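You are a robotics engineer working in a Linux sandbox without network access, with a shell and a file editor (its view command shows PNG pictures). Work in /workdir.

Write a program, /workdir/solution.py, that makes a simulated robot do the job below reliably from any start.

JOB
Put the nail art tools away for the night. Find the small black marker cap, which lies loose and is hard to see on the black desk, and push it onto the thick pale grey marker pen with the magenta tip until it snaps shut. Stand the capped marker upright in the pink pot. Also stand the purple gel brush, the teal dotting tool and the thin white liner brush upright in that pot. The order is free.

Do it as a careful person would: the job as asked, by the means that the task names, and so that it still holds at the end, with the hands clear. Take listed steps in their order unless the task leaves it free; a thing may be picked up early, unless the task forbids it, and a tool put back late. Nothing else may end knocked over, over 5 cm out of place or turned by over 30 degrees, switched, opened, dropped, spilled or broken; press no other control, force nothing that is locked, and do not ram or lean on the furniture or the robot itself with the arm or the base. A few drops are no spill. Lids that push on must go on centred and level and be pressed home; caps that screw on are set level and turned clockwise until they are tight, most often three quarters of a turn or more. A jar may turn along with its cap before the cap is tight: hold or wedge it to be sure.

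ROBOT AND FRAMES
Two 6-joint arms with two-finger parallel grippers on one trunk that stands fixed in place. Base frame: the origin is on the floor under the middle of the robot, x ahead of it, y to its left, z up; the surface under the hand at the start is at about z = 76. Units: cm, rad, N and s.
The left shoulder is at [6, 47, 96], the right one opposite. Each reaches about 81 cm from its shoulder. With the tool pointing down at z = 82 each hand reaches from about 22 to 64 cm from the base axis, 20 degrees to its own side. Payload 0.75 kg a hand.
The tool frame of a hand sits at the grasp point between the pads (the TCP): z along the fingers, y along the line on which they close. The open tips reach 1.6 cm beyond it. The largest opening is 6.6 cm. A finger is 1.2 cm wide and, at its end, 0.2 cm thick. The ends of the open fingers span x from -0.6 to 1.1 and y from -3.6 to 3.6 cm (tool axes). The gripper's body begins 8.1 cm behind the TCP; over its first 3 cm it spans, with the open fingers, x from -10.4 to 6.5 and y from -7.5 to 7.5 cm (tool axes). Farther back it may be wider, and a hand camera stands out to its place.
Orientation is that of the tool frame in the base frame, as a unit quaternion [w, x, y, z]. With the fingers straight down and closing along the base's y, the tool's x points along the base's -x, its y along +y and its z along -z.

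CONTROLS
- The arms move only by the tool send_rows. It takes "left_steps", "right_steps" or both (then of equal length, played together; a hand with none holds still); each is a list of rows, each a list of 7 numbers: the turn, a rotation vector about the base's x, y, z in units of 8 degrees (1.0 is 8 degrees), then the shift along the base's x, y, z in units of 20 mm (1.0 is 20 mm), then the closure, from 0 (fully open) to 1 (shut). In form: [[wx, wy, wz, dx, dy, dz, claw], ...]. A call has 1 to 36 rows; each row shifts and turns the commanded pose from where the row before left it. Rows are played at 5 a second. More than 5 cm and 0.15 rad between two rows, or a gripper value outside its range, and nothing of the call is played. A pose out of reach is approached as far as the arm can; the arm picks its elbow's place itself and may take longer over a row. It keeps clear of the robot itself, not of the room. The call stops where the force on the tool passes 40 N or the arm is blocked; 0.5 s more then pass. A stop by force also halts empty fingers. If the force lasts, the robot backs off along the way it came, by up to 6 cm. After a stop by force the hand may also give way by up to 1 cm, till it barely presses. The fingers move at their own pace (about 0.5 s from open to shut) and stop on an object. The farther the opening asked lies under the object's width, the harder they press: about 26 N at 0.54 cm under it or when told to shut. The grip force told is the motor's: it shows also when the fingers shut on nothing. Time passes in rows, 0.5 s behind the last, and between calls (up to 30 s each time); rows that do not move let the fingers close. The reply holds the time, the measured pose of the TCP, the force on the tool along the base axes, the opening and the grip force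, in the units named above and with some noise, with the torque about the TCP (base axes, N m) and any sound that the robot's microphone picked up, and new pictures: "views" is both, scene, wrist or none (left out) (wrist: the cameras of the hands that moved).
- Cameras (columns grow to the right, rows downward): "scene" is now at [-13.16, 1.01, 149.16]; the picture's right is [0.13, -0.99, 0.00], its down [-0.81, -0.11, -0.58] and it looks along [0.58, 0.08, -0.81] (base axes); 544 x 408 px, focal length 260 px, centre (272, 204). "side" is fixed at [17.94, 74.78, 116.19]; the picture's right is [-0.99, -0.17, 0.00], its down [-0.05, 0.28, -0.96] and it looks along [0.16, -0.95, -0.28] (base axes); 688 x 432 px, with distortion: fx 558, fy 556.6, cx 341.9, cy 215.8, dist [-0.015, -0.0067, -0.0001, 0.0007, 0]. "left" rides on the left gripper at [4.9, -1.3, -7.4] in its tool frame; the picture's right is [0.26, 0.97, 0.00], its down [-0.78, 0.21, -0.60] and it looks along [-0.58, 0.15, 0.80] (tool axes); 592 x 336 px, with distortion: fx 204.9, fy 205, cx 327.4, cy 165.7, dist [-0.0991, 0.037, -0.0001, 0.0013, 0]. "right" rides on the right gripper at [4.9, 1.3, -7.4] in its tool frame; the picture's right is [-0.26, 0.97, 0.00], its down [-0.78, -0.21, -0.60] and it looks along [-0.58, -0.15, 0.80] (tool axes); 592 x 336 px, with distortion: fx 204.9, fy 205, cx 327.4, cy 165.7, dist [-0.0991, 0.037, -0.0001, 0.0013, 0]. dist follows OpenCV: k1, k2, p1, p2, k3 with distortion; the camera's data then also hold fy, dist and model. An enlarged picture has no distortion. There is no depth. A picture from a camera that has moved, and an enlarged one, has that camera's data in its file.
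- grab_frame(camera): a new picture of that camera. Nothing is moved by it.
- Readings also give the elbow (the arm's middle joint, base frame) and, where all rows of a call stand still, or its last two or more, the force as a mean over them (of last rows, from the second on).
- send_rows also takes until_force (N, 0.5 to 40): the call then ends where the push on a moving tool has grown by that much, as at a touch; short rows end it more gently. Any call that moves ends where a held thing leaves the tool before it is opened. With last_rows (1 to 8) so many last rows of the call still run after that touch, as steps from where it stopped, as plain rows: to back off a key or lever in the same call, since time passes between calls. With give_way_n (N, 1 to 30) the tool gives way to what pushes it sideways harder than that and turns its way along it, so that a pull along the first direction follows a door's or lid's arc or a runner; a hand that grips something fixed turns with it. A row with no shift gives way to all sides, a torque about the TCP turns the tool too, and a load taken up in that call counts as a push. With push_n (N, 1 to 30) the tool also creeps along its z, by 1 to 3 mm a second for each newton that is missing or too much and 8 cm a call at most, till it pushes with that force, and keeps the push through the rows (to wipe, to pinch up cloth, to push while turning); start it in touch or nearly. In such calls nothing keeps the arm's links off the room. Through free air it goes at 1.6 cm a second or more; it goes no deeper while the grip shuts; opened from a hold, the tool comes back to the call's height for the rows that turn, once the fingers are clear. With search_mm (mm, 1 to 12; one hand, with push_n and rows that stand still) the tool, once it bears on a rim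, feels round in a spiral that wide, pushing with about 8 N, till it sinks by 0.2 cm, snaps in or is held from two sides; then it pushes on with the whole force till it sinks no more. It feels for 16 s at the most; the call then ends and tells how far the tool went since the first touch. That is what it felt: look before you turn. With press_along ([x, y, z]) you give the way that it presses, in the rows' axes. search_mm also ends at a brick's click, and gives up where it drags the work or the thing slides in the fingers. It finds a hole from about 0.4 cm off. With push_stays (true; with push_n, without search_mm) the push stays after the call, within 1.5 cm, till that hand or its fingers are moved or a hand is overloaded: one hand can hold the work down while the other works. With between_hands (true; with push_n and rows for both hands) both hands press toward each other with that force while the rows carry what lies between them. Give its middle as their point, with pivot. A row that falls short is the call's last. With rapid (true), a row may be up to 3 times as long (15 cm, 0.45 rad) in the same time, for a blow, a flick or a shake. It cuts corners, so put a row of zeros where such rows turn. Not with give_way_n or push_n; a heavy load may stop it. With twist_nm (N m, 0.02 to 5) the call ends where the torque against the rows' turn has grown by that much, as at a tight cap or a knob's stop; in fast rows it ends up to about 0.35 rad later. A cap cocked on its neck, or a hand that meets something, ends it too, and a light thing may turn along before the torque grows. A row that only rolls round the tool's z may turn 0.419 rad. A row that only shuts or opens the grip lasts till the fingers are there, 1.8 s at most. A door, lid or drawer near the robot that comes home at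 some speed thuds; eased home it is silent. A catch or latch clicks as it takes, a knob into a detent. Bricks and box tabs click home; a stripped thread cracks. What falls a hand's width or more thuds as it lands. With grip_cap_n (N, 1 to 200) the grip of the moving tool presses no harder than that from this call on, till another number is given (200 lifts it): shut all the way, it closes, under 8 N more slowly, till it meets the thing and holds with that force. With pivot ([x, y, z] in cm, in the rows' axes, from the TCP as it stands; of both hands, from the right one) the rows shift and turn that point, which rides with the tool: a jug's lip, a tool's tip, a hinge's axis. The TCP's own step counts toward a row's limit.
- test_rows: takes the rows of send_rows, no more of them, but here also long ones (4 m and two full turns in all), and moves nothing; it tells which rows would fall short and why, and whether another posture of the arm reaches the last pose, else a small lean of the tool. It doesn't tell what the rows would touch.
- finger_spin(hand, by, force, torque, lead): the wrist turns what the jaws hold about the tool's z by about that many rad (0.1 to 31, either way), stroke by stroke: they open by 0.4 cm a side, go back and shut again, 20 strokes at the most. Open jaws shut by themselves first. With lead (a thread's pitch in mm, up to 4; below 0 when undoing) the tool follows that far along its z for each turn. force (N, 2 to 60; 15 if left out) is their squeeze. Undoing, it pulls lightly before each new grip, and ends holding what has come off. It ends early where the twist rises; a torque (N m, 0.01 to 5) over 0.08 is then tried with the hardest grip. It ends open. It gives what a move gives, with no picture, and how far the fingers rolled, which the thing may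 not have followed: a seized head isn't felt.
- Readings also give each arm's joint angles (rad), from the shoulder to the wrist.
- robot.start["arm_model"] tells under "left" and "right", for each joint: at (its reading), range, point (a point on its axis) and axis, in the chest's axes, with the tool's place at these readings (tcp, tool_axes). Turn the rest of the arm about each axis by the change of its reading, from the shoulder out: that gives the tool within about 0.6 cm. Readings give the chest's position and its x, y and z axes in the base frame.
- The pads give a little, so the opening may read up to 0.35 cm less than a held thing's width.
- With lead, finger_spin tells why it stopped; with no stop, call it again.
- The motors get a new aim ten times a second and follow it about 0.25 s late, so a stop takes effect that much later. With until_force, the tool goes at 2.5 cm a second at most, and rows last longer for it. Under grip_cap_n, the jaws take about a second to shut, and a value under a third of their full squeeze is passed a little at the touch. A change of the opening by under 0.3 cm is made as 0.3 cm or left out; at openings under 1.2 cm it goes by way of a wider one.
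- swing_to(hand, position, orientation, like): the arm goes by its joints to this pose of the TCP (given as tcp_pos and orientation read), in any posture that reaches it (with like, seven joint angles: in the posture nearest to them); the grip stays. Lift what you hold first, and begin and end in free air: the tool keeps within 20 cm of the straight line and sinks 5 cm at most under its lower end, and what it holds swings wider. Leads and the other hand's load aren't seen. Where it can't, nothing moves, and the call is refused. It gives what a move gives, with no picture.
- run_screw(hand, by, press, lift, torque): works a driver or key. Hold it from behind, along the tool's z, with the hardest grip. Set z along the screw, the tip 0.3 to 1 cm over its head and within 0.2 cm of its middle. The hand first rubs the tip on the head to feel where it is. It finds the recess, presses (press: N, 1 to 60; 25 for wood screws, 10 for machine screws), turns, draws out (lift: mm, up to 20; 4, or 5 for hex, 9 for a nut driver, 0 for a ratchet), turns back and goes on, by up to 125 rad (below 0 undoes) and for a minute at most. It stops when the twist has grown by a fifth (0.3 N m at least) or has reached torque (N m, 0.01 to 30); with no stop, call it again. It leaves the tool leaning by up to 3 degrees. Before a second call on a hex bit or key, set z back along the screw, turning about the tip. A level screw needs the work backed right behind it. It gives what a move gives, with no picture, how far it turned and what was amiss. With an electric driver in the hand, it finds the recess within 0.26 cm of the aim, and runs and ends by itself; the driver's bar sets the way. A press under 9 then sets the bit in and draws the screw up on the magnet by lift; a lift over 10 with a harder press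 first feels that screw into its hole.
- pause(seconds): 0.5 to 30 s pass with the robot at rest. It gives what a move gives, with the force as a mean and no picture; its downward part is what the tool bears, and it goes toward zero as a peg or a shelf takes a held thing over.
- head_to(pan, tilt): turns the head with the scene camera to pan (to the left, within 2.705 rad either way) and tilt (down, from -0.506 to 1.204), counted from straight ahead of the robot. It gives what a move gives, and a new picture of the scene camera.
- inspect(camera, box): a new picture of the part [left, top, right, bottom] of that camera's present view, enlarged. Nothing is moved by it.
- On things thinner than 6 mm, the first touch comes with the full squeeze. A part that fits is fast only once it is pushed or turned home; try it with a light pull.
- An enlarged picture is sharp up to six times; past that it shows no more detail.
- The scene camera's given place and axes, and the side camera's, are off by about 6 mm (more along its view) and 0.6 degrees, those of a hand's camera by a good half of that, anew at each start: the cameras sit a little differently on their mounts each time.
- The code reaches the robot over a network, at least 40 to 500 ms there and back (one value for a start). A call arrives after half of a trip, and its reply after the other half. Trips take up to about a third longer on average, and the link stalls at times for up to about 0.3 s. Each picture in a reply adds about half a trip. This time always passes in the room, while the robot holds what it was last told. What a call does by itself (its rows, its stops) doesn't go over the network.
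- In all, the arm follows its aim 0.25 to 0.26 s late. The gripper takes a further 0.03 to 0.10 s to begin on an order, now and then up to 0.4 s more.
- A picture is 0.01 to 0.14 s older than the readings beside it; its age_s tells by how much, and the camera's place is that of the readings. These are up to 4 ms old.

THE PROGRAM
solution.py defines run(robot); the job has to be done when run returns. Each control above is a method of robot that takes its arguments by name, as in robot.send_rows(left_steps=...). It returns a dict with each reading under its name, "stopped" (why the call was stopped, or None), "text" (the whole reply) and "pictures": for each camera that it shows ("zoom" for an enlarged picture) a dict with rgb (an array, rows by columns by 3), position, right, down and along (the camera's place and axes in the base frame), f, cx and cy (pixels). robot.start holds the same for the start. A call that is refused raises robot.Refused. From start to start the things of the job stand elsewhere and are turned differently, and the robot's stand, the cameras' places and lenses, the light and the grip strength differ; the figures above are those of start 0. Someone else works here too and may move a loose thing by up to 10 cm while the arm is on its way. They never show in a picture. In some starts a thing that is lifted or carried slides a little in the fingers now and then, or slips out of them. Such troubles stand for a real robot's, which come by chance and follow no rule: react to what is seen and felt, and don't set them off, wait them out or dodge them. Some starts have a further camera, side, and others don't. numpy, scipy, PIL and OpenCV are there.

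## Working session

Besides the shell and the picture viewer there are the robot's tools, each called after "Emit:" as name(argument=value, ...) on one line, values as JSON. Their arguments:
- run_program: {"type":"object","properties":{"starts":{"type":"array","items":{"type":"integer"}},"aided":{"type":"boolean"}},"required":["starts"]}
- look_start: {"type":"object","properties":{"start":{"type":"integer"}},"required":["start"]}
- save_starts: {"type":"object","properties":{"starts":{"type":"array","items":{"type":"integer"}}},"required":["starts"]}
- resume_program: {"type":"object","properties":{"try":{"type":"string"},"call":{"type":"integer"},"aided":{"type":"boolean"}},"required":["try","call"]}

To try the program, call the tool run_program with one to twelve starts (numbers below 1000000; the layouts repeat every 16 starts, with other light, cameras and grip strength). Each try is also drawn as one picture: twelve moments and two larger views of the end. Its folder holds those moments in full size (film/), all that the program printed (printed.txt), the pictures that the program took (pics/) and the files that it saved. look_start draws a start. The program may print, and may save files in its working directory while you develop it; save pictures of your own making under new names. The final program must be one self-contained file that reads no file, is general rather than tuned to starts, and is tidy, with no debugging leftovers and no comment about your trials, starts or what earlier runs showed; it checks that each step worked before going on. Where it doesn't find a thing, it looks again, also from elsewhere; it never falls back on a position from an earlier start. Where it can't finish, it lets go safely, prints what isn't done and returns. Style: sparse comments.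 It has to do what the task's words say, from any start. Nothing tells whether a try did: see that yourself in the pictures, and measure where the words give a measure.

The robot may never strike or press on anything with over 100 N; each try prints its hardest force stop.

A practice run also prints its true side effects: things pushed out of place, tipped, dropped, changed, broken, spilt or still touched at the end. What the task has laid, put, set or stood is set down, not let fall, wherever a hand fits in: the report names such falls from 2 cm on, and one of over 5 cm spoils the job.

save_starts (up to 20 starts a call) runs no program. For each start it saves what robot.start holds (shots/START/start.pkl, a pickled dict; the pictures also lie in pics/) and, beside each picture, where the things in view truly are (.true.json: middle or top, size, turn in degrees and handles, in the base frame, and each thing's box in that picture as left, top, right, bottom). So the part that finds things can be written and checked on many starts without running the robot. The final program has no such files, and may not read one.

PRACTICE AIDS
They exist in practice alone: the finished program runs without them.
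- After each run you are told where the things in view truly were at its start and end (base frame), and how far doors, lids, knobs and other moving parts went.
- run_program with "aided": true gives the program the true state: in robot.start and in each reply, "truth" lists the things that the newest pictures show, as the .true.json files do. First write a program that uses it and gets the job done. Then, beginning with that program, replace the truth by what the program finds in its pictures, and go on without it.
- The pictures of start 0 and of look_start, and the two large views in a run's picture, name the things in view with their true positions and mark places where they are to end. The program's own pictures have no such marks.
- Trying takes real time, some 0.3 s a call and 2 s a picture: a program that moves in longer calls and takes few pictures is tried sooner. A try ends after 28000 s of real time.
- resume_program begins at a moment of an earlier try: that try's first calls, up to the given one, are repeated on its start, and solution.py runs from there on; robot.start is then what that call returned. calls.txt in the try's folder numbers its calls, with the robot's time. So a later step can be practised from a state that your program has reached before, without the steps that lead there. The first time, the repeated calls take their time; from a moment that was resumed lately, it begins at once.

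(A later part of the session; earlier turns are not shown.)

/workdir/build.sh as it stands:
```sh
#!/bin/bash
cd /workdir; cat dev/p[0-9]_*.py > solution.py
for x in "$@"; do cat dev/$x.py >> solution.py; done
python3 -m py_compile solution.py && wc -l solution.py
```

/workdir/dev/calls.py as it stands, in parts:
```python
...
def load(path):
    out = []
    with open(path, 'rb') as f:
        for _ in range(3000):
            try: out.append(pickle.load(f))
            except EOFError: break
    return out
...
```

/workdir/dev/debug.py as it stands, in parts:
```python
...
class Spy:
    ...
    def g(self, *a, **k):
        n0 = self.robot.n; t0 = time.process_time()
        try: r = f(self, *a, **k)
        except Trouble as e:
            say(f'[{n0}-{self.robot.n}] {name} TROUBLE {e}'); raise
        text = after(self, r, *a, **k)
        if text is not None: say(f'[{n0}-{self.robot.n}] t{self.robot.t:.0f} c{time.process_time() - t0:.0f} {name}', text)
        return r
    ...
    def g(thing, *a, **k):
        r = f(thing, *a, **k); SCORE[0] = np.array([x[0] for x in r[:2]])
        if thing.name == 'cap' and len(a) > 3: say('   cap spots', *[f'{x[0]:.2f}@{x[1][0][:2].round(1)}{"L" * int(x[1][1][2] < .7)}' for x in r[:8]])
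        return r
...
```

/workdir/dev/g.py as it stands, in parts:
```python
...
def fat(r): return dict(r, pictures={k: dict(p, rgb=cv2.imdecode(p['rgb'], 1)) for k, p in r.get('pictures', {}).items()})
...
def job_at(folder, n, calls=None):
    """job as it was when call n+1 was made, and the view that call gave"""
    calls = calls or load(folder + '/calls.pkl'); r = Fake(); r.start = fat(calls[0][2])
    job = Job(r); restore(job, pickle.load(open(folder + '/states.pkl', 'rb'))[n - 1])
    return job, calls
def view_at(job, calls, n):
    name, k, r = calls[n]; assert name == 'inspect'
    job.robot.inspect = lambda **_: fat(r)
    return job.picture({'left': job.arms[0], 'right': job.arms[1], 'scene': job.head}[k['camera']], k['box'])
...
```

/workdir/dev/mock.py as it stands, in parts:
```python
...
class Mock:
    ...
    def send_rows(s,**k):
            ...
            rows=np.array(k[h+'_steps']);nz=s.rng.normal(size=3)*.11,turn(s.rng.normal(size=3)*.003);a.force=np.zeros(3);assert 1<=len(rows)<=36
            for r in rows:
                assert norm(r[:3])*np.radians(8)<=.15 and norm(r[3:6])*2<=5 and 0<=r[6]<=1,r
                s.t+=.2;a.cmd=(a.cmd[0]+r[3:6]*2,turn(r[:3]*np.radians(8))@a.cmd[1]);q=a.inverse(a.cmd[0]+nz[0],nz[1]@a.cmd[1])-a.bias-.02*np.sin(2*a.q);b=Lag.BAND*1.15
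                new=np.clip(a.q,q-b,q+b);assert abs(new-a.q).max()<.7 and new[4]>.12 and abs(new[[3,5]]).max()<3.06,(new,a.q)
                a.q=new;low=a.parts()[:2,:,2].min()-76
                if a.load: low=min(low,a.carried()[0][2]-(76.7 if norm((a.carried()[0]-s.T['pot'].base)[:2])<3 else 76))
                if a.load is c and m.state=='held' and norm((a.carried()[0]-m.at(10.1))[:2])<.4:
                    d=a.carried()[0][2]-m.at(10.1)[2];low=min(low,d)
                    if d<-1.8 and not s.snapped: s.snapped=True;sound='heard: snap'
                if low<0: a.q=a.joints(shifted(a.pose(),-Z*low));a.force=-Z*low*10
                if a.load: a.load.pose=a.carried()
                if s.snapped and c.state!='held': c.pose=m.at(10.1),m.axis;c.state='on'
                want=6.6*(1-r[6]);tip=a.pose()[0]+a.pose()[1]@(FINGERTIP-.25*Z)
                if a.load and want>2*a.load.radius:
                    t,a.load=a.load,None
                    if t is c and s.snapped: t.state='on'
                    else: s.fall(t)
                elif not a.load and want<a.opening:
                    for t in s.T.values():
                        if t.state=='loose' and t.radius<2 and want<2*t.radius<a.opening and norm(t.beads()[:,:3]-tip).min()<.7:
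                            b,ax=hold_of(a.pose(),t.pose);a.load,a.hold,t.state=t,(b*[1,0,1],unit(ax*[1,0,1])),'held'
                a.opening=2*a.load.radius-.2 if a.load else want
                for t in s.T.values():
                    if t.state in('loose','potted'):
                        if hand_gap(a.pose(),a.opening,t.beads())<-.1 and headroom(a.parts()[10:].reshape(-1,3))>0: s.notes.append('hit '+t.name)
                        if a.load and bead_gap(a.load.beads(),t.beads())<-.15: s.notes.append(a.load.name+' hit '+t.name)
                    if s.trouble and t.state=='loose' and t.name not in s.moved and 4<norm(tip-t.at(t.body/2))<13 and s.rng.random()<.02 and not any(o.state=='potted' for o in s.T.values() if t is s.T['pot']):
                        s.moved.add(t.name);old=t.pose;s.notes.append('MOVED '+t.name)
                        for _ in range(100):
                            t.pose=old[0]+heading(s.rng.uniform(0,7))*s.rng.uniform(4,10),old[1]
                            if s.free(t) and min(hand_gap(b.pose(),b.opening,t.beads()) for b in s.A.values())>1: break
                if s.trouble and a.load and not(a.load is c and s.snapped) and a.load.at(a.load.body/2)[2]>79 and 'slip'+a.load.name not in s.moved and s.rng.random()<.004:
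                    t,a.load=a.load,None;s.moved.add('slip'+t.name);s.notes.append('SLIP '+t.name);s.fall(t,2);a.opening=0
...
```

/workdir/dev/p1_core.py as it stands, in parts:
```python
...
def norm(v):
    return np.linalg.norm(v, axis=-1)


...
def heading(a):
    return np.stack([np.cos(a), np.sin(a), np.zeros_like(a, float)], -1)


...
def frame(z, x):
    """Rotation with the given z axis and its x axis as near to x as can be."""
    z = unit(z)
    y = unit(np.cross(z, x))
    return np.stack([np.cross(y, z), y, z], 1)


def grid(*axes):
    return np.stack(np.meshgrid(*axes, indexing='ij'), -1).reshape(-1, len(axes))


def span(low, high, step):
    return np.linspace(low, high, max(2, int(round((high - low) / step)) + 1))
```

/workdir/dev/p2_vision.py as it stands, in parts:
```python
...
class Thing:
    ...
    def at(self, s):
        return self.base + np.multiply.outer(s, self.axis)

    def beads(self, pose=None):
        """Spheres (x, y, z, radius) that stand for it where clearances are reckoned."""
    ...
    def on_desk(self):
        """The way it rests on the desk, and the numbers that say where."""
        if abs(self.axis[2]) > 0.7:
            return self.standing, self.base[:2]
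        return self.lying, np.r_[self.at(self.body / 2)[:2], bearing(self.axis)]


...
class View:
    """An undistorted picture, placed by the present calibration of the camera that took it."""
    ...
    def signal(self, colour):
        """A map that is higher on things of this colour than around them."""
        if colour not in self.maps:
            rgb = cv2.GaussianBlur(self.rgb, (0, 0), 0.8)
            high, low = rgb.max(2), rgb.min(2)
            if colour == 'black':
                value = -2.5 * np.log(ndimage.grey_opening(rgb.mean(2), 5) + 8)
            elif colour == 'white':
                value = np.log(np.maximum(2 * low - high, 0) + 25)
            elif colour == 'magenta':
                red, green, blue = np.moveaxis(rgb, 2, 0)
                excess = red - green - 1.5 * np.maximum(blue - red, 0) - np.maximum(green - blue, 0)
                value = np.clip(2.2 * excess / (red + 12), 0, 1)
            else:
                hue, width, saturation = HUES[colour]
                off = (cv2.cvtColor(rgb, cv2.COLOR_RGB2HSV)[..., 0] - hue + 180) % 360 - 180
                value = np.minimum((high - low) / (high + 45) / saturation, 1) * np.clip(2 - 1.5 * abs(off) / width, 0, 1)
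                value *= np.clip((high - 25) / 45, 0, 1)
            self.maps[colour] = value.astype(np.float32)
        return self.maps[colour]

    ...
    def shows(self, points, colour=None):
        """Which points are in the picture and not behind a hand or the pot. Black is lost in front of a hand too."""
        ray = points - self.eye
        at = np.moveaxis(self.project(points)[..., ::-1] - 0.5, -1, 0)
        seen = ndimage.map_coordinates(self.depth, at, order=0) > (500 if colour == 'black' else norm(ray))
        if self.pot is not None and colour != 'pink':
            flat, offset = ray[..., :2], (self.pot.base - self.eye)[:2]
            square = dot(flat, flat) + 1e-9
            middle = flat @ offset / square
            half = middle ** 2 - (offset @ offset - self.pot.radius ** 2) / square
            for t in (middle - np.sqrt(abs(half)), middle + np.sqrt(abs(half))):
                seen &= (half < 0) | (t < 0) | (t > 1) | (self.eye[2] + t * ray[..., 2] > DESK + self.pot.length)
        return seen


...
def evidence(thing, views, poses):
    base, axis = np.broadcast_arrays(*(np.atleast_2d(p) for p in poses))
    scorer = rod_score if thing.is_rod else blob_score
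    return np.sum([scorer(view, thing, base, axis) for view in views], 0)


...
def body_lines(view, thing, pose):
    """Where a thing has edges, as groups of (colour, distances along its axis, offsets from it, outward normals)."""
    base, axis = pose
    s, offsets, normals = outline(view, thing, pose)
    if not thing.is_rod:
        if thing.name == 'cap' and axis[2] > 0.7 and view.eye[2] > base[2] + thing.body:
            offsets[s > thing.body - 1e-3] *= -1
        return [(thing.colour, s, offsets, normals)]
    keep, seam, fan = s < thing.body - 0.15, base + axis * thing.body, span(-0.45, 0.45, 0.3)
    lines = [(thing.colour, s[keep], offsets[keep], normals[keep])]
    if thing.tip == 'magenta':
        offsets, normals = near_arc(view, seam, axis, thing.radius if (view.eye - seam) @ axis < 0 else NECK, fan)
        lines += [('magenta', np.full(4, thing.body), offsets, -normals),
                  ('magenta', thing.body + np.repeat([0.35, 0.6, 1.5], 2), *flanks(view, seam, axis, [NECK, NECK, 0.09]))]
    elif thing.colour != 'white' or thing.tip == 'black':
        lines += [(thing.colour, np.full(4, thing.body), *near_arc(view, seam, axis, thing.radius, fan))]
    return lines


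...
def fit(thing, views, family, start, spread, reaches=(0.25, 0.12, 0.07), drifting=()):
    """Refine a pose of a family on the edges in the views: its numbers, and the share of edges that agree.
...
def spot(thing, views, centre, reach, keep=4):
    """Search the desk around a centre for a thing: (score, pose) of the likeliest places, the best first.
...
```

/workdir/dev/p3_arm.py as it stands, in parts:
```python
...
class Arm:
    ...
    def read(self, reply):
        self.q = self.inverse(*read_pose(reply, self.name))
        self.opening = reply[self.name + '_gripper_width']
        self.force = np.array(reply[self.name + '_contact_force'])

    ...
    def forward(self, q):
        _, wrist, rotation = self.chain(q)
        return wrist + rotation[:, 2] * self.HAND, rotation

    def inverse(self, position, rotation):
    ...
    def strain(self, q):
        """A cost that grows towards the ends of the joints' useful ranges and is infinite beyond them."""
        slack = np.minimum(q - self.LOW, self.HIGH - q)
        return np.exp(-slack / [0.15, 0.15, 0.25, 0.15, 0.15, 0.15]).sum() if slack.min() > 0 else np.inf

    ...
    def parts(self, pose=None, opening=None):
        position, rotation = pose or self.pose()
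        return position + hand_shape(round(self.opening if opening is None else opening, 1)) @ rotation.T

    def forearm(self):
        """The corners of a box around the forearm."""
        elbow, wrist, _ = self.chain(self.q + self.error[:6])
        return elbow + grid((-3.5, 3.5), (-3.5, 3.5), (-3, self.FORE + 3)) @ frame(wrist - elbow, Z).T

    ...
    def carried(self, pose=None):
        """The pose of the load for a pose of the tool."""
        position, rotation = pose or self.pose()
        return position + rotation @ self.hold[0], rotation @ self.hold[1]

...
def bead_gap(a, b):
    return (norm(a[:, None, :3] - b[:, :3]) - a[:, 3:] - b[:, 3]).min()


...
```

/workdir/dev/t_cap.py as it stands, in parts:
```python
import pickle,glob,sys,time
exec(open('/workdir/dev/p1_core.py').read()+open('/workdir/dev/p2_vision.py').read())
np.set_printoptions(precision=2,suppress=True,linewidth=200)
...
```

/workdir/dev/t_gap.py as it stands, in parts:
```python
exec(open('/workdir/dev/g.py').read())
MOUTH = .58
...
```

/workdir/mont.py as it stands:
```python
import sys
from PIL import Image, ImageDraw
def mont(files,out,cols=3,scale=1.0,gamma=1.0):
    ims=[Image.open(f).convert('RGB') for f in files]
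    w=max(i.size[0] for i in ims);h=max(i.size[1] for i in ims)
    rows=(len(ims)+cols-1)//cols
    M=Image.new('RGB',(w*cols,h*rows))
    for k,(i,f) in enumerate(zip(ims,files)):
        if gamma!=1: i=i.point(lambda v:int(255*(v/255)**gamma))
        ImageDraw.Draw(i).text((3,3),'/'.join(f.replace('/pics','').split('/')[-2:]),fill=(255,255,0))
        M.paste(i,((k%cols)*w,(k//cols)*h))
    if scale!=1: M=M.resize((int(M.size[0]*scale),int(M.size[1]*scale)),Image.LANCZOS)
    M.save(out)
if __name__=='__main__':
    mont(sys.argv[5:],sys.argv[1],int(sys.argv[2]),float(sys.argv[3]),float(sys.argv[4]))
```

View /workdir/v/m.png

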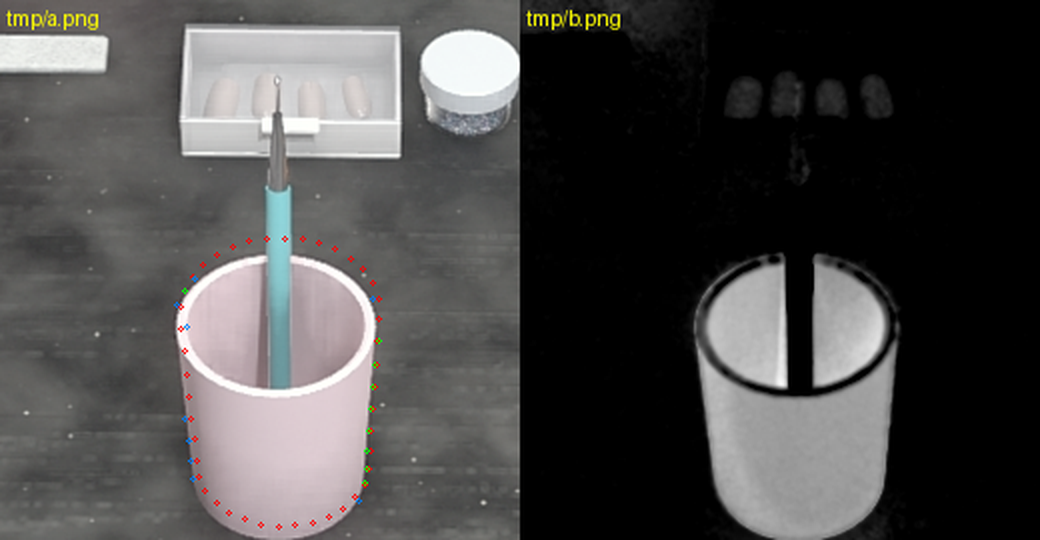

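```bash
cd /workdir && python3 - <<'E'
import sys; sys.path.insert(0,'dev'); from ed import *
sub('p2_vision.py', """            elif colour == 'white':
                value = np.log""", """            elif colour in ('white', 'rim'):
                value = np.log""")
sub('p2_vision.py', "if self.pot is not None and colour != 'pink':", "if self.pot is not None and colour not in ('pink', 'rim'):")
sub('p2_vision.py', """    if not thing.is_rod:
        if thing.name == 'cap' and axis[2] > 0.7 and view.eye[2] > base[2] + thing.body:
            offsets[s > thing.body - 1e-3] *= -1
        return [(thing.colour, s, offsets, normals)]
""", """    top = s > thing.body - 1e-3
    if thing.name == 'pot':
        return [(colour, s[part], offsets[part], normals[part]) for colour, part in (('pink', ~top), ('rim', top)) if part.any()]
    if thing.name == 'cap':
        if axis[2] > 0.7 and view.eye[2] > base[2] + thing.body:
            offsets[top] *= -1
        return [(thing.colour, s, offsets, normals)]
""")
E
cat > /tmp/a.py <<'E'
exec(open('/workdir/dev/g.py').read())
calls = load('/workdir/runs/009_start0/calls.pkl')
for n in (37, 101, 115, 119, 120, 127, 128, 132, 133, 134):
    job, _ = job_at('/workdir/runs/009_start0', n, calls); v = view_at(job, calls, n)
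    job.pot.pose = np.array([51.6,2.2,76]), Z
    r = spot(job.pot, [v], job.pot.base[:2], 2)
    if not r: print(n, 'none'); continue
    job.pot.pose = r[0][1]; fam, x = job.pot.on_desk()
    print(n, v.camera.name, round(r[0][0], 2), r[0][1][0][:2], fit(job.pot, [v], fam, x, np.array([.4, .4])), evidence(job.pot, [v], job.pot.pose)[:, 0])
E
timeout 200 python3 /tmp/a.py
cat > /tmp/b.py <<'E'
exec(open('/workdir/dev/g.py').read())
job, calls = job_at('/workdir/runs/009_start0', 134)
arm = job.arms[1]; arm.error[:] = 0; arm.opening = 6.6
L = arm.lens; print(L['cx'], L['cy'], L['f'], arm.home, arm.strain(arm.home))
pots = grid(span(42, 58, 4), span(-14, 14, 4), (76, 80, 84, 90, 97)); stands = grid(span(30, 46, 4), span(-16, 16, 4), (77, 82, 88))
desk = grid(span(22, 60, 2), span(-34, 34, 2), [76.5]); wd = np.exp(-(desk[:, 1] / 28) ** 2)
pic = dict(L, rgb=np.zeros((336, 592, 3), np.uint8))
hp = dict(job.head.lens, position=job.head.q[0], right=job.head.q[1][:, 0], down=job.head.q[1][:, 1], along=job.head.q[1][:, 2])
def rate(q):
    arm.q = q; p, R = arm.forward(q); ax = R @ arm.mount[1]
    v = View(dict(pic, position=p + R @ arm.mount[0], right=ax[:, 0], down=ax[:, 1], along=ax[:, 2]), arm, arm.parts()[:10])
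    h = View(hp, job.head, np.array([*arm.parts(), arm.forearm()]))
    b = arm.beads(); gap = min(bead_gap(b, np.c_[pts, np.zeros(len(pts))]) for pts in (pots, stands))
    return v.shows(pots).mean(), v.shows(stands).mean(), (h.shows(desk) * wd).sum() / wd.sum(), gap, arm.strain(q)
print('now', np.array(rate(arm.home)))
out = []
for x, y, z, az, lean, up in grid((27, 31, 35), (-37, -33), (97, 101, 105), (0.8, 1.0, 1.2), (0.5, 0.7, 0.9, 1.1, 1.3), (1, -1)):
    inward = heading(az); q = arm.inverse(np.array([x, y, z]), frame(inward * np.sin(lean) - Z * np.cos(lean), up * Z))
    if arm.strain(q) < 0.6: out.append([x, y, z, az, lean, up, *rate(q), *q])
out = np.array(out); print(len(out)); print(out[np.argsort(-(out[:, 6] + .6 * out[:, 7] + 3 * out[:, 8] - .3 * out[:, 10]))[:14]])
E
timeout 400 python3 /tmp/b.py
```

```text
37 scene 0.96 [51.3  2.2] (array([51.88,  2.28]), np.float64(0.8936170212765957)) [22. 22.]
101 scene 0.96 [51.3  2.2] (array([51.88,  2.28]), np.float64(0.8936170212765957)) [22. 22.]
115 left 0.79 [52.15  2.62] (array([52.11,  2.44]), np.float64(0.8936170212765957)) [18.12 22.  ]
119 left 0.78 [52.17  2.6 ] (array([52.11,  2.44]), np.float64(0.8723404255319149)) [17.87 22.  ]
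120 scene 0.89 [51.91  2.48] (array([51.88,  2.31]), np.float64(0.9148936170212766)) [20.36 22.  ]
127 left 0.79 [52.04  2.57] (array([52.13,  2.39]), np.float64(0.8085106382978723)) [18.23 22.  ]
128 scene 0.92 [51.97  2.36] (array([51.9 ,  2.32]), np.float64(0.8809523809523809)) [18.37 19.  ]
132 left 0.73 [52.27  2.42] (array([52.11,  2.41]), np.float64(0.8936170212765957)) [16.82 22.  ]
133 right 0.69 [52.05  1.72] (array([51.95,  1.98]), np.float64(0.8936170212765957)) [15.95 22.  ]
134 scene 0.77 [51.95  2.47] (array([51.88,  2.32]), np.float64(0.8936170212765957)) [17.67 22.  ]
327.4 165.7 204.9 [ 0.39 -0.34  2.11  0.18  1.2  -0.81] 0.06742990960219086
now [ 1.    0.73  1.   18.86  0.07]
409
[[ 31.   -37.   105.     1.2    0.9   -1.     1.     0.95   1.    24.35   0.18  -0.23  -0.5    2.33   0.94   1.3   -1.7 ]
 [ 27.   -37.   105.     1.2    0.7   -1.     0.99   0.94   1.    24.99   0.17  -0.12  -0.65   2.33   0.7    1.33  -1.45]
 [ 31.   -33.   105.     1.2    0.7   -1.     0.99   0.91   1.    21.47   0.11   0.1   -0.5    2.24   0.68   1.15  -1.31]
 [ 27.   -37.   105.     1.2    0.5   -1.     0.99   0.9    1.    25.05   0.11   0.06  -0.61   2.23   0.47   1.33  -1.21]
 [ 31.   -37.   105.     1.2    0.7   -1.     1.     0.89   1.    24.37   0.12  -0.1   -0.5    2.24   0.71   1.27  -1.47]
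 [ 35.   -37.   105.     1.2    1.3    1.     0.97   1.     1.    23.51   0.26  -0.35  -0.26   2.4    1.35   1.41   1.02]
 [ 35.   -33.   105.     1.2    0.7   -1.     1.     0.87   1.    20.31   0.08   0.08  -0.36   2.13   0.7    1.13  -1.35]
 [ 27.   -37.   105.     1.2    0.9   -1.     0.99   0.98   1.    24.99   0.27  -0.29  -0.65   2.42   0.92   1.38  -1.68]
 [ 35.   -37.   105.     1.2    0.9   -1.     0.99   0.9    1.    23.57   0.12  -0.19  -0.36   2.22   0.95   1.25  -1.7 ]
 [ 27.   -33.   105.     1.2    0.7   -1.     0.97   0.96   1.    22.19   0.16   0.12  -0.65   2.33   0.66   1.17  -1.25]
 [ 35.   -37.   101.     1.2    0.9   -1.     0.99   0.91   1.    21.97   0.17  -0.19  -0.3    2.32   1.     1.17  -1.84]
 [ 35.   -37.   105.     1.2    0.7   -1.     1.     0.85   1.    23.69   0.08  -0.08  -0.36   2.13   0.71   1.23  -1.48]
 [ 27.   -33.   105.     1.2    0.5   -1.     0.96   0.93   1.    22.22   0.1    0.28  -0.59   2.22   0.42   1.22  -1.  ]
 [ 31.   -37.   101.     1.2    0.9   -1.     0.99   0.94   1.    21.97   0.26  -0.23  -0.44   2.44   0.98   1.21  -1.83]]
```

```bash
cd /workdir && python3 - <<'E'
import sys; sys.path.insert(0,'dev'); from ed import *
sub('mock.py', """                    d=a.carried()[0][2]-m.at(10.1)[2];low=min(low,d)
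                    if d<-1.8 and not s.snapped: s.snapped=True;sound='heard: snap'
""", """                    d=a.carried()[0][2]-m.at(10.1)[2];s.over=d<1.2 and (getattr(s,'over',0) or norm((a.carried()[0]-m.at(10.1))[:2])<.12);low=min(low,d if s.over else d-1.2)
                    if s.over and d<-.5 and not s.snapped: s.snapped=True;sound='heard: snap'
""")
E
./build.sh state debug && timeout 500 python3 dev/mock.py 0 0 11 2>&1 | tail -20
```

```text
1753 solution.py
The marker is capped and all four tools stand in the pot.
0 OK 329 ['hit gel brush']
The marker is capped and all four tools stand in the pot.
11 OK 330 ['hit gel brush']
```

```bash
cd /workdir && sed -i "s/s.notes.append('hit '+t.name)/s.notes.append(f'hit {t.name} {t.state} load {a.load and a.load.name} t{s.t\/\/3*3:.0f}')/" dev/mock.py && timeout 500 python3 dev/mock.py 0 0 2>&1 | tail -3; grep -E "let_go|take |start_cap|press" /tmp/mock0/dev.txt | cut -c1-80
```

```text
The marker is capped and all four tools stand in the pot.
0 OK 329 ['hit gel brush potted load None t231', 'hit gel brush potted load None t234']
[46-56] t118 c0 take left marker [38.78  4.52 80.26] ax [-1.  0.  0.] d [-0.44 -
[68-79] t144 c0 take right cap [44.38 -8.06 80.67] ax [0.   0.01 1.  ] d [-0.46 
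[80-90] t155 c0 start_cap 
[90-95] t160 c0 press True r dp [ 0.15 -0.    0.02] dr 0.010 F [0 0 0] w 1.02
[95-97] t165 c0 let_go right on
[121-123] t199 c0 let_go left potted
[130-141] t221 c0 take left gel brush [30.46 13.03 80.05] ax [-1.  0. -0.] d [-0
[151-153] t238 c0 let_go left potted
[159-170] t259 c0 take right dotting tool [30.25 -8.92 80.3 ] ax [-1. -0. -0.] d
[183-185] t279 c0 let_go right potted
[191-204] t304 c0 take left liner brush [45.1  17.16 80.12] ax [-1.   -0.01 -0. 
[215-217] t322 c0 let_go left potted
```

Emit:
run_program(starts=[16,27,24], aided=true)

```text
start 16: the program ran to its end; ended at 1693 s after 632 calls; force stops 0; side effects: none; picture: runs/017_start16/film.png
truly, at the start (base frame, cm): marker pen middle [39.1, 5.0, 76.6], turned -90.0 degrees; brush pot middle [52.6, 2.2, 79.8], turned -162.0 degrees; gel brush middle [30.9, 13.0, 76.4], turned -90.0 degrees; dotting tool middle [30.7, -9.0, 76.4], turned -90.0 degrees; liner brush middle [45.7, 17.0, 76.4], turned -90.0 degrees; marker cap middle [45.0, -8.0, 77.1], turned -90.0 degrees; gel polish box lid middle [61.4, -25.8, 77.9], turned to -0.0 degrees (shut 0.0, open 150.0); gel polish box middle [61.6, -25.7, 76.9], turned -72.0 degrees
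truly, at the end (base frame, cm): marker pen middle [54.6, 2.1, 82.3], turned 99.0 degrees; brush pot middle [52.6, 2.2, 79.8], turned -162.0 degrees; gel brush middle [52.8, -0.3, 83.4], turned -6.0 degrees; dotting tool middle [52.6, 4.7, 83.5], turned 40.0 degrees; liner brush middle [51.4, 19.2, 76.4], turned -90.0 degrees; gel polish bottle middle [54.5, -47.7, 78.0], turned -46.0 degrees; gel polish box lid middle [61.4, -25.8, 77.9], turned to -0.0 degrees (shut 0.0, open 150.0); swatch stick middle [57.0, -47.9, 76.2], turned -64.0 degrees; gel polish box middle [61.6, -25.7, 76.9], turned -72.0 degrees; brush cap middle [56.6, -53.6, 76.8], turned 16.0 degrees; marker cap middle [55.7, 1.9, 87.5], turned 82.0 degrees
truly, parts that move: gel polish box lid turns from 0 (shut) to 150 (open) degrees: -0 at the start, -0 to -0 on the way, -0 at the end; nail tip case lid turns from 0 (shut) to 115 (open) degrees: -0 at the start, -0 to -0 on the way, -0 at the end; ten second key slides from 0 (shut) to 2 (open) mm: -0 at the start, -0 to -0 on the way, -0 at the end; small cards drawer slides from 0 (shut) to 115 (open) mm: 0 at the start, 0 to 0 on the way, 0 at the end
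Setback: the marker is not to be seen.
Setback: the liner brush is not under the hand.
Setback: the liner brush is not to be seen.
Setback: the liner brush is not to be seen.
Setback: the marker is not where it was.
Setback: the marker is not where it was.
Setback: the marker is not where it was.
Setback: the liner brush is not to be seen.
Setback: the liner brush is not to be seen.
Setback: the liner brush is not to be seen.
Not done: stand the marker in the pot, stand the liner brush in the pot.

start 27: the program ran to its end; ended at 1935 s after 649 calls; force stops 0; side effects: none; picture: runs/017_start27/film.png
truly, at the start (base frame, cm): marker pen middle [39.1, -5.0, 76.6], turned -90.0 degrees; brush pot middle [42.4, -11.9, 79.8], turned 163.0 degrees; gel brush middle [30.9, 3.0, 76.4], turned -90.0 degrees; dotting tool middle [30.7, -19.0, 76.4], turned -90.0 degrees; liner brush middle [45.7, 7.0, 76.4], turned -90.0 degrees; marker cap middle [45.0, -18.0, 77.1], turned -90.0 degrees; gel polish box lid middle [61.4, -35.8, 77.9], turned to -0.0 degrees (shut 0.0, open 150.0); gel polish box middle [61.6, -35.7, 76.9], turned -72.0 degrees
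truly, at the end (base frame, cm): marker pen middle [43.5, -11.9, 81.7], turned 85.0 degrees; brush pot middle [42.5, -12.4, 79.8], turned 171.0 degrees; gel brush middle [43.6, -10.2, 83.3], turned -12.0 degrees; dotting tool middle [42.8, -10.1, 83.3], turned 98.0 degrees; liner brush middle [44.0, -14.3, 83.4], turned 98.0 degrees; marker cap middle [46.0, -10.5, 86.2], turned -36.0 degrees; gel polish box lid middle [61.4, -35.8, 77.9], turned to -0.0 degrees (shut 0.0, open 150.0); gel polish box middle [61.6, -35.7, 76.9], turned -72.0 degrees; gel polish bottle middle [54.5, -57.7, 78.0], turned -46.0 degrees; swatch stick middle [57.0, -57.9, 76.2], turned -64.0 degrees
truly, parts that move: gel polish box lid turns from 0 (shut) to 150 (open) degrees: -0 at the start, -0 to -0 on the way, -0 at the end; nail tip case lid turns from 0 (shut) to 115 (open) degrees: -0 at the start, -0 to -0 on the way, -0 at the end
Setback: the marker is not under the hand.
Setback: the marker is not to be seen.
Setback: the gel brush is not to be seen.
Setback: the gel brush is not to be seen.
Setback: the gel brush is not to be seen.
Setback: the gel brush is not to be seen.
Setback: the gel brush is not to be seen.
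Not done: stand the gel brush in the pot.

start 24: the program ran to its end; ended at 2486 s after 801 calls; force stops 0; side effects: none; picture: runs/017_start24/film.png
truly, at the start (base frame, cm): marker pen middle [39.1, 10.0, 76.6], turned -90.0 degrees; brush pot middle [53.7, -3.5, 79.8], turned -113.0 degrees; gel brush middle [30.9, 18.0, 76.4], turned -90.0 degrees; dotting tool middle [30.7, -4.0, 76.4], turned -90.0 degrees; liner brush middle [45.7, 22.0, 76.4], turned -90.0 degrees; marker cap middle [45.0, -3.0, 77.1], turned -90.0 degrees
truly, at the end (base frame, cm): marker pen middle [55.1, -2.0, 82.2], turned 85.0 degrees; brush pot middle [53.7, -3.5, 79.8], turned -113.0 degrees; gel brush middle [54.2, -1.3, 83.1], turned -6.0 degrees; dotting tool middle [55.1, -4.5, 82.5], turned 27.0 degrees; liner brush middle [52.5, -5.7, 83.6], turned -15.0 degrees; gel polish bottle middle [54.5, -42.7, 78.0], turned -46.0 degrees; swatch stick middle [57.0, -42.9, 76.2], turned -64.0 degrees; brush cap middle [56.6, -48.6, 76.8], turned 16.0 degrees; gel polish box lid middle [61.4, -20.8, 77.9], turned to -0.0 degrees (shut 0.0, open 150.0); gel polish box middle [61.6, -20.7, 76.9], turned -72.0 degrees; marker cap middle [55.1, -0.6, 87.4], turned 64.0 degrees
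truly, parts that move: gel polish box lid turns from 0 (shut) to 150 (open) degrees: -0 at the start, -0 to -0 on the way, -0 at the end; nail tip case lid turns from 0 (shut) to 115 (open) degrees: -0 at the start, -0 to -0 on the way, -0 at the end; ten second key slides from 0 (shut) to 2 (open) mm: -0 at the start, -0 to -0 on the way, -0 at the end; thirty second key slides from 0 (shut) to 2 (open) mm: -0 at the start, -0 to -0 on the way, -0 at the end; low heat key slides from 0 (shut) to 2 (open) mm: -0 at the start, -0 to -0 on the way, -0 at the end
Setback: the marker is not under the hand.
Setback: the liner brush is not to be seen.
Setback: the liner brush is not to be seen.
Setback: the marker is not to be seen.
Setback: the marker is not to be seen.
Setback: the marker is not to be seen.
Setback: the liner brush is not to be seen.
Setback: the liner brush is not to be seen.
Setback: the liner brush is not to be seen.
Not done: stand the marker in the pot, stand the liner brush in the pot.
```

```bash
cd /workdir; cat > dev/log.sh <<'E'
#!/bin/bash
# log.sh run from to : compact view of dev.txt
grep -vE " settle |slots|cap spots|  push|    fit .* share (0\.[6-9]|1\.)" runs/$1/dev.txt | sed 's/\. / /g; s/  */ /g; s/\[ /[/g; s/ \]/]/g; s/ c[0-9]* / /' | cut -c1-${4:-150} | sed -n "${2:-1},${3:-999}p"
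E
chmod +x dev/log.sh; dev/log.sh 017_start16 1 90
```

```text
[4-4] t7 locate True [0.96 0.7] pot [51.12 1.94 79.75] ax [0 0 1.] d [-1.48 -0.26 -0.05] tilt 0
[4-4] t7 locate True [0.94 0.66] marker [37.8 4.77 76.58] ax [-1 -0 0.] d [-1.3 -0.23 -0.02] tilt 90
[4-4] t7 locate True [0.9 0.89] gel brush [29.76 12.72 76.4] ax [-1 0.01 0] d [-1.14 -0.28 0] tilt 90
[4-4] t7 locate True [0.93 0.89] dotting tool [29.65 -9.16 76.4] ax [-1 -0.01 0] d [-1.05 -0.16 0] tilt 90
[4-4] t7 locate True [0.93 0.93] liner brush [44.33 16.64 76.4] ax [-1 0 0.] d [-1.37 -0.36 0] tilt 90
[0-36] t100 calibrate 
left [0.79 -0.44 0.41 -1.69 -0.55 0.3] [-0.32 -0.08 -0.03] [-0.05 0.17 -0]
right [0.78 -0.37 0.38 -2.63 -0.48 1.81] [-0.41 0.32 0.18] [0.1 0.13 -0.3]
marker [38.65 4.95 76.58] ax [-1 0 0.] d [-0.45 -0.05 -0.02] tilt 90
gel brush [30.58 12.93 76.4] ax [-1 0 0.] d [-0.32 -0.07 0] tilt 90
dotting tool [30.39 -8.93 76.4] ax [-1 0 0.] d [-0.31 0.07 0] tilt 90
liner brush [45.2 16.85 76.4] ax [-1 0.01 0] d [-0.5 -0.15 0] tilt 90
[37-37] t100 locate True [0.96 0.96] pot [51.88 2.12 79.75] ax [0 0 1.] d [-0.72 -0.08 -0.05] tilt 0
[45-45] t115 locate True [0.9 0.51] cap [44.58 -8.06 77.1] ax [0 0 1.] d [-0.42 -0.06 0] tilt 0
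[37-45] t115 find_cap cap [44.58 -8.06 77.1] ax [0 0 1.] d [-0.42 -0.06 0] tilt 0
[45-45] t115 plan_capping 74 cost 3.7 left foot [34 0 76.] point [-0 -1 0.] pick [0 0.4]
[50-50] t132 locate True [0.94 0.67] marker [38.74 4.87 76.58] ax [-1 0 0.] d [-0.36 -0.13 -0.02] tilt 90
[54-55] t140 grip left 0 -> 1.1
[46-56] t142 take left marker [38.76 4.99 80.04] ax [-1 0 0.] d [-0.44 -0.01 -0.06] tilt 90 grasp [8.2 0.44 0] hold [-7.12 -0 4.8] [0.9 0 -0.43]
[58-61] t148 check_hold 0.26 marker [33.98 0.02 84.98] ax [0.02 0.01 1] d [-0.42 0.02 -0.02] tilt 0 hold [-6.99 -0.01 4.72] [0.9 -0.02 -0.43]
[63-66] t152 check_hold 0.09 marker [34.13 0 81.96] ax [-0 0.01 1] d [-0.37 0 0.06] tilt 1 hold [-6.92 -0.06 4.74] [0.9 -0.01 -0.43]
[70-70] t158 locate True [0.96 0.6] cap [44.66 -8.01 77.1] ax [0 0 1.] d [-0.34 -0.01 0] tilt 0
[75-76] t167 grip right 0 -> 0.99
[66-77] t169 take right cap [44.61 -8.17 80.51] ax [0.01 0.01 1] d [-0.39 0.03 0.01] tilt 1 grasp [0 0.4] hold [0.55 0 1.89] [-0.39 -0 -0.92]
[80-81] t176 sight_seat [-0.08 -0.02 -0.05] cap [34.26 0.05 90.02] ax [-0.01 0.01 1] d [-0.34 0.05 -0.08] tilt 1
[85-87] t182 sight_mouth True [-0.3 -0.15 1.42] F [0 0 -1.] w 0.99 true [-0.4 -0.2 1.5] tilt 1 1
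[90-92] t189 sight_mouth True [-0.14 -0.23 1.53] F [4 5 5.] w 0.99 true [-0.2 -0.3 1.6] tilt 1 1
[98-100] t199 sight_mouth True [-0.09 -0.2 1.55] F [-1 -1 4.] w 0.99 true [-0.2 -0.2 1.6] tilt 1 1
[101-103] t201 sight_mouth True [-0.02 -0.04 0.66] F [-8 -10 2.] w 0.99 true [-0.1 0 0.7] tilt 1 1
[78-103] t201 start_cap 
 SOUND 107 heard: snap
[103-108] t207 press True r dp [-0 -0.04 -0.07] dr 0.006 F [4 4 1] w 0.99
[108-110] t212 let_go right on
[110-112] t212 neck_shows False
[119-120] t230 check_hold 0.12 marker [53.65 2.07 91.6] ax [0.18 -0.01 0.98] d [-0.35 -0.13 0.3] tilt 11 hold [-6.88 0.02 4.82] [0.9 -0.01 -0.44]
[120-120] t230 locate True [0.89 0.89] pot [52.41 2.17 79.75] ax [0 0 1.] d [-0.19 -0.03 -0.05] tilt 0
[126-126] t237 locate True [0.75 0.2] pot [52.08 1.96 79.75] ax [0 0 1.] d [-0.52 -0.24 -0.05] tilt 0
[126-128] t242 let_go left potted
[132-132] t246 locate_in_pot True [0.54 0.3] marker [53.8 2.02 82.48] ax [0.34 -0.01 0.94] d [-0.8 -0.08 0.18] tilt 12 butt [-0.37 0.08] lean 20
[135-135] t250 locate True [0.91 0.49] pot [51.87 2.11 79.75] ax [0 0 1.] d [-0.73 -0.09 -0.05] tilt 0
[139-139] t257 locate True [0.93 0.88] gel brush [30.55 12.94 76.4] ax [-1 0 0.] d [-0.35 -0.06 0] tilt 90
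[144-145] t266 grip left 0 -> 0.65
[135-146] t268 take left gel brush [30.57 12.84 80.54] ax [-1 0 0.] d [-0.33 0.04 -0.06] tilt 90 grasp [9.2 0.22 -0.05] hold [-8.54 -0 3.39] [0.97 0 -
[150-151] t277 check_hold 0.24 gel brush [52.47 -0.33 92.72] ax [0.03 -0.21 0.98] d [-0.43 -0.13 0.02] tilt 12 hold [-8.33 -0.08 3.48] [0.97 0.01 -0.2
[151-151] t277 locate True [0.89 0.89] pot [52.22 2.13 79.75] ax [0 0 1.] d [-0.38 -0.07 -0.05] tilt 0
[157-157] t284 locate False [0.58 0.39] pot
[157-159] t289 let_go left potted
[163-163] t294 locate_in_pot False [0.45 0.2] marker
[163-163] t294 locate_in_pot True [0.55 0.48] gel brush [52.35 -0.34 83.57] ax [-0.02 -0.25 0.97] d [-0.45 -0.04 0.17] tilt 14 butt [0.29 -0.7] lean 1
[165-165] t297 locate True [0.87 0.85] pot [51.85 2.1 79.75] ax [0 0 1.] d [-0.75 -0.1 -0.05] tilt 0
[165-165] t297 locate False [0.74 0.72] marker
[170-170] t308 locate_in_pot True [0.61 0.21] marker [53.83 2.05 82.56] ax [0.3 -0.02 0.95] d [-0.77 -0.05 0.26] tilt 12 butt [0.13 0.09] lean 18
[172-172] t311 locate True [0.87 0.87] pot [51.85 2.12 79.75] ax [0 0 1.] d [-0.75 -0.08 -0.05] tilt 0
[176-176] t318 locate True [0.93 0.79] dotting tool [30.37 -9.02 76.4] ax [-1 0 0.] d [-0.33 -0.02 0] tilt 90
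[187-188] t332 grip right 0 -> 0.68
[172-189] t334 take right dotting tool [30.17 -9.51 79.92] ax [-1 0.01 0.01] d [-0.43 -0.01 0.02] tilt 90 grasp [9.2 0.22 0.05] hold [-8.57 0 3.44] [0
[193-194] t344 check_hold 0.26 dotting tool [51.48 4.57 92.15] ax [-0.05 0.22 0.97] d [-0.22 0.07 -0.05] tilt 12 hold [-8.7 0.2 3.56] [0.97 -0.02 -0.2
[194-194] t344 locate True [0.83 0.83] pot [52.57 2.21 79.75] ax [0 0 1.] d [-0.03 0.01 -0.05] tilt 0
[200-200] t351 locate False [0.61 0.61] pot
[200-202] t356 let_go right potted
[206-206] t361 locate_in_pot False [0.35 0.35] marker
[206-206] t361 locate_in_pot True [0.52 0.46] gel brush [52.31 -0.33 83.56] ax [-0.03 -0.26 0.97] d [-0.49 -0.03 0.16] tilt 14 butt [-0.07 -0.71] lean
[206-206] t361 locate_in_pot True [0.72 0.52] dotting tool [52.36 4.92 83.66] ax [-0.18 0.21 0.96] d [-0.24 0.22 0.16] tilt 15 butt [1.09 1.17] lean 1
[208-208] t364 locate True [0.76 0.42] pot [51.87 2.13 79.75] ax [0 0 1.] d [-0.73 -0.07 -0.05] tilt 0
[208-208] t364 locate False [0.75 0.72] marker
[213-213] t375 locate_in_pot False [0.48 0.3] marker
[217-217] t391 locate False [0.37 0.3] marker
[222-222] t406 locate False [0.22 0.18] marker
[227-227] t425 locate False [0.55 0.48] marker
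[232-232] t436 locate False [0.26 0.23] marker
[237-237] t448 locate False [0.32 0.27] marker
[243-243] t468 locate False [0.17 0.16] marker
[249-249] t488 locate False [0.31 0.24] marker
[254-254] t501 locate False [0.13 0.13] marker
[260-260] t530 locate False [0.26 0.26] marker
[266-266] t554 locate False [0.26 0.12] marker
[271-271] t573 locate False [0.27 0.18] marker
[276-276] t583 locate False [0.3 0.29] marker
[278-278] t589 locate True [0.77 0.4] pot [51.86 2.12 79.75] ax [0 0 1.] d [-0.74 -0.08 -0.05] tilt 0
[278-278] t589 locate False [0.75 0.72] marker
[282-282] t596 locate True [0.92 0.76] liner brush [45.36 16.87 76.4] ax [-1 0 0.] d [-0.34 -0.13 0] tilt 90
 fit liner brush share 0.03 x [0 -0.09 0]
[278-285] take TROUBLE the liner brush is not under the hand
[289-289] t606 locate True [0.76 0.41] pot [51.87 2.12 79.75] ax [0 0 1.] d [-0.73 -0.08 -0.05] tilt 0
[289-289] t606 locate True [0.75 0.73] marker [53.65 18.89 76.58] ax [1 0 0.] d [-0.95 16.79 -5.72] tilt 12
[289-289] t606 locate False [0.93 0.93] liner brush
[294-294] t618 locate_in_pot False [0.23 0.18] liner brush
[298-298] t627 locate False [0.94 0.75] liner brush
[302-302] t643 locate False [0.87 0.67] liner brush
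[306-306] t660 locate False [0.92 0.77] liner brush
```

View /workdir/runs/017_start16/film.png

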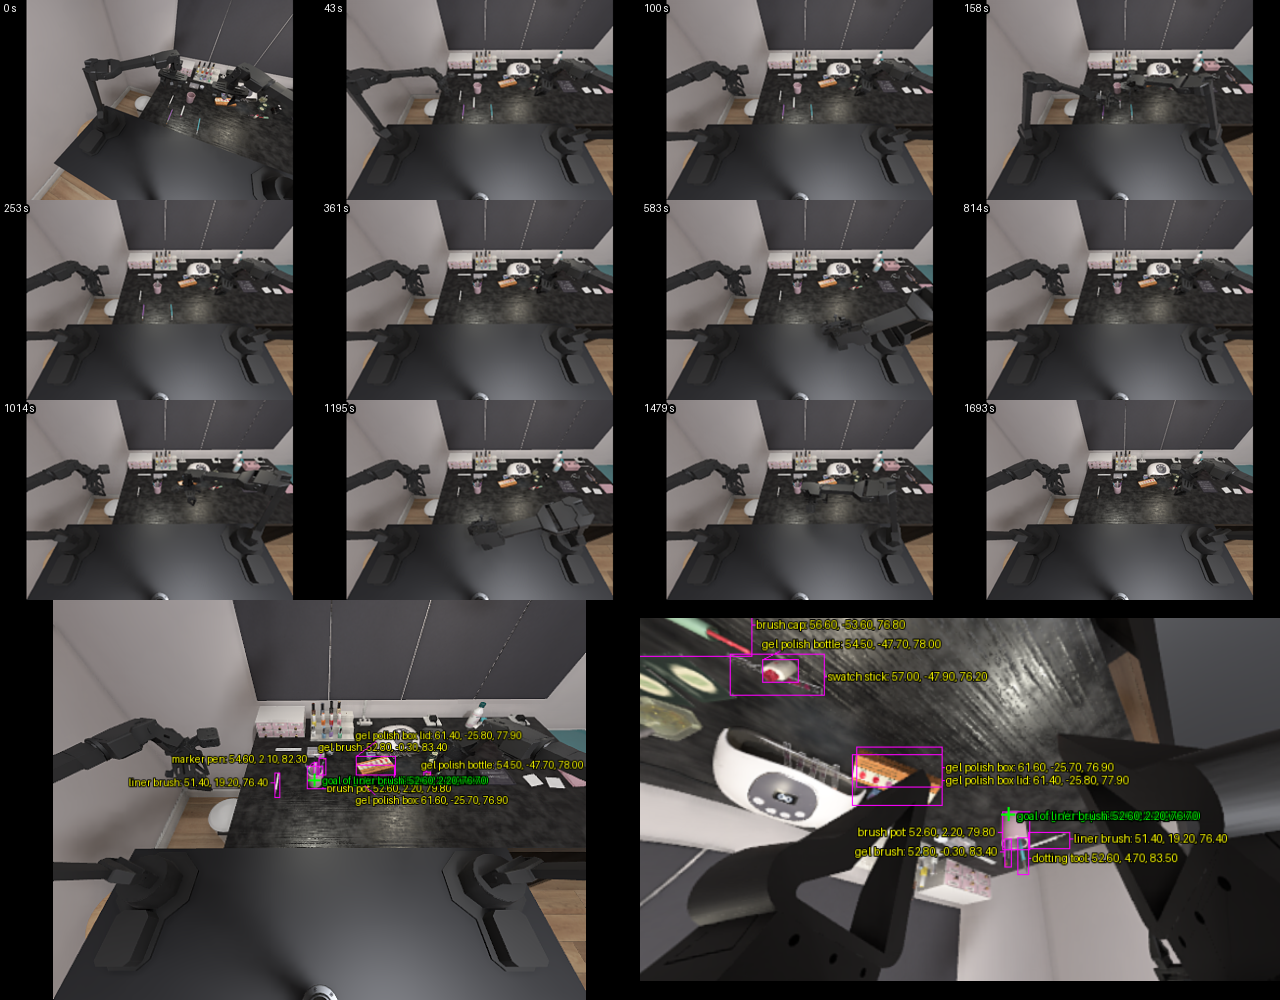

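```bash
cd /workdir && cat > /tmp/a.py <<'E'
exec(open('/workdir/dev/g.py').read())
calls = load('/workdir/runs/017_start16/calls.pkl')
for i, n in enumerate((204, 205, 206, 210, 212, 157)):
    name,k,r = calls[n]; print(n,name,k)
    im = fat(r)['pictures']['zoom']['rgb']; cv2.imwrite(f'/tmp/p{i}.png', im[...,::-1])
E
timeout 100 python3 /tmp/a.py; python3 mont.py v/m.png 2 1 0.75 /tmp/p[0-5].png
```

```text
204 inspect {'camera': 'left', 'box': [212, 149, 425, 270]}
205 inspect {'camera': 'right', 'box': [257, 178, 468, 298]}
206 inspect {'camera': 'scene', 'box': [221, 136, 311, 204]}
210 inspect {'camera': 'left', 'box': [178, 0, 475, 168]}
212 inspect {'camera': 'left', 'box': [149, 38, 472, 222]}
157 inspect {'camera': 'scene', 'box': [221, 137, 312, 205]}
```

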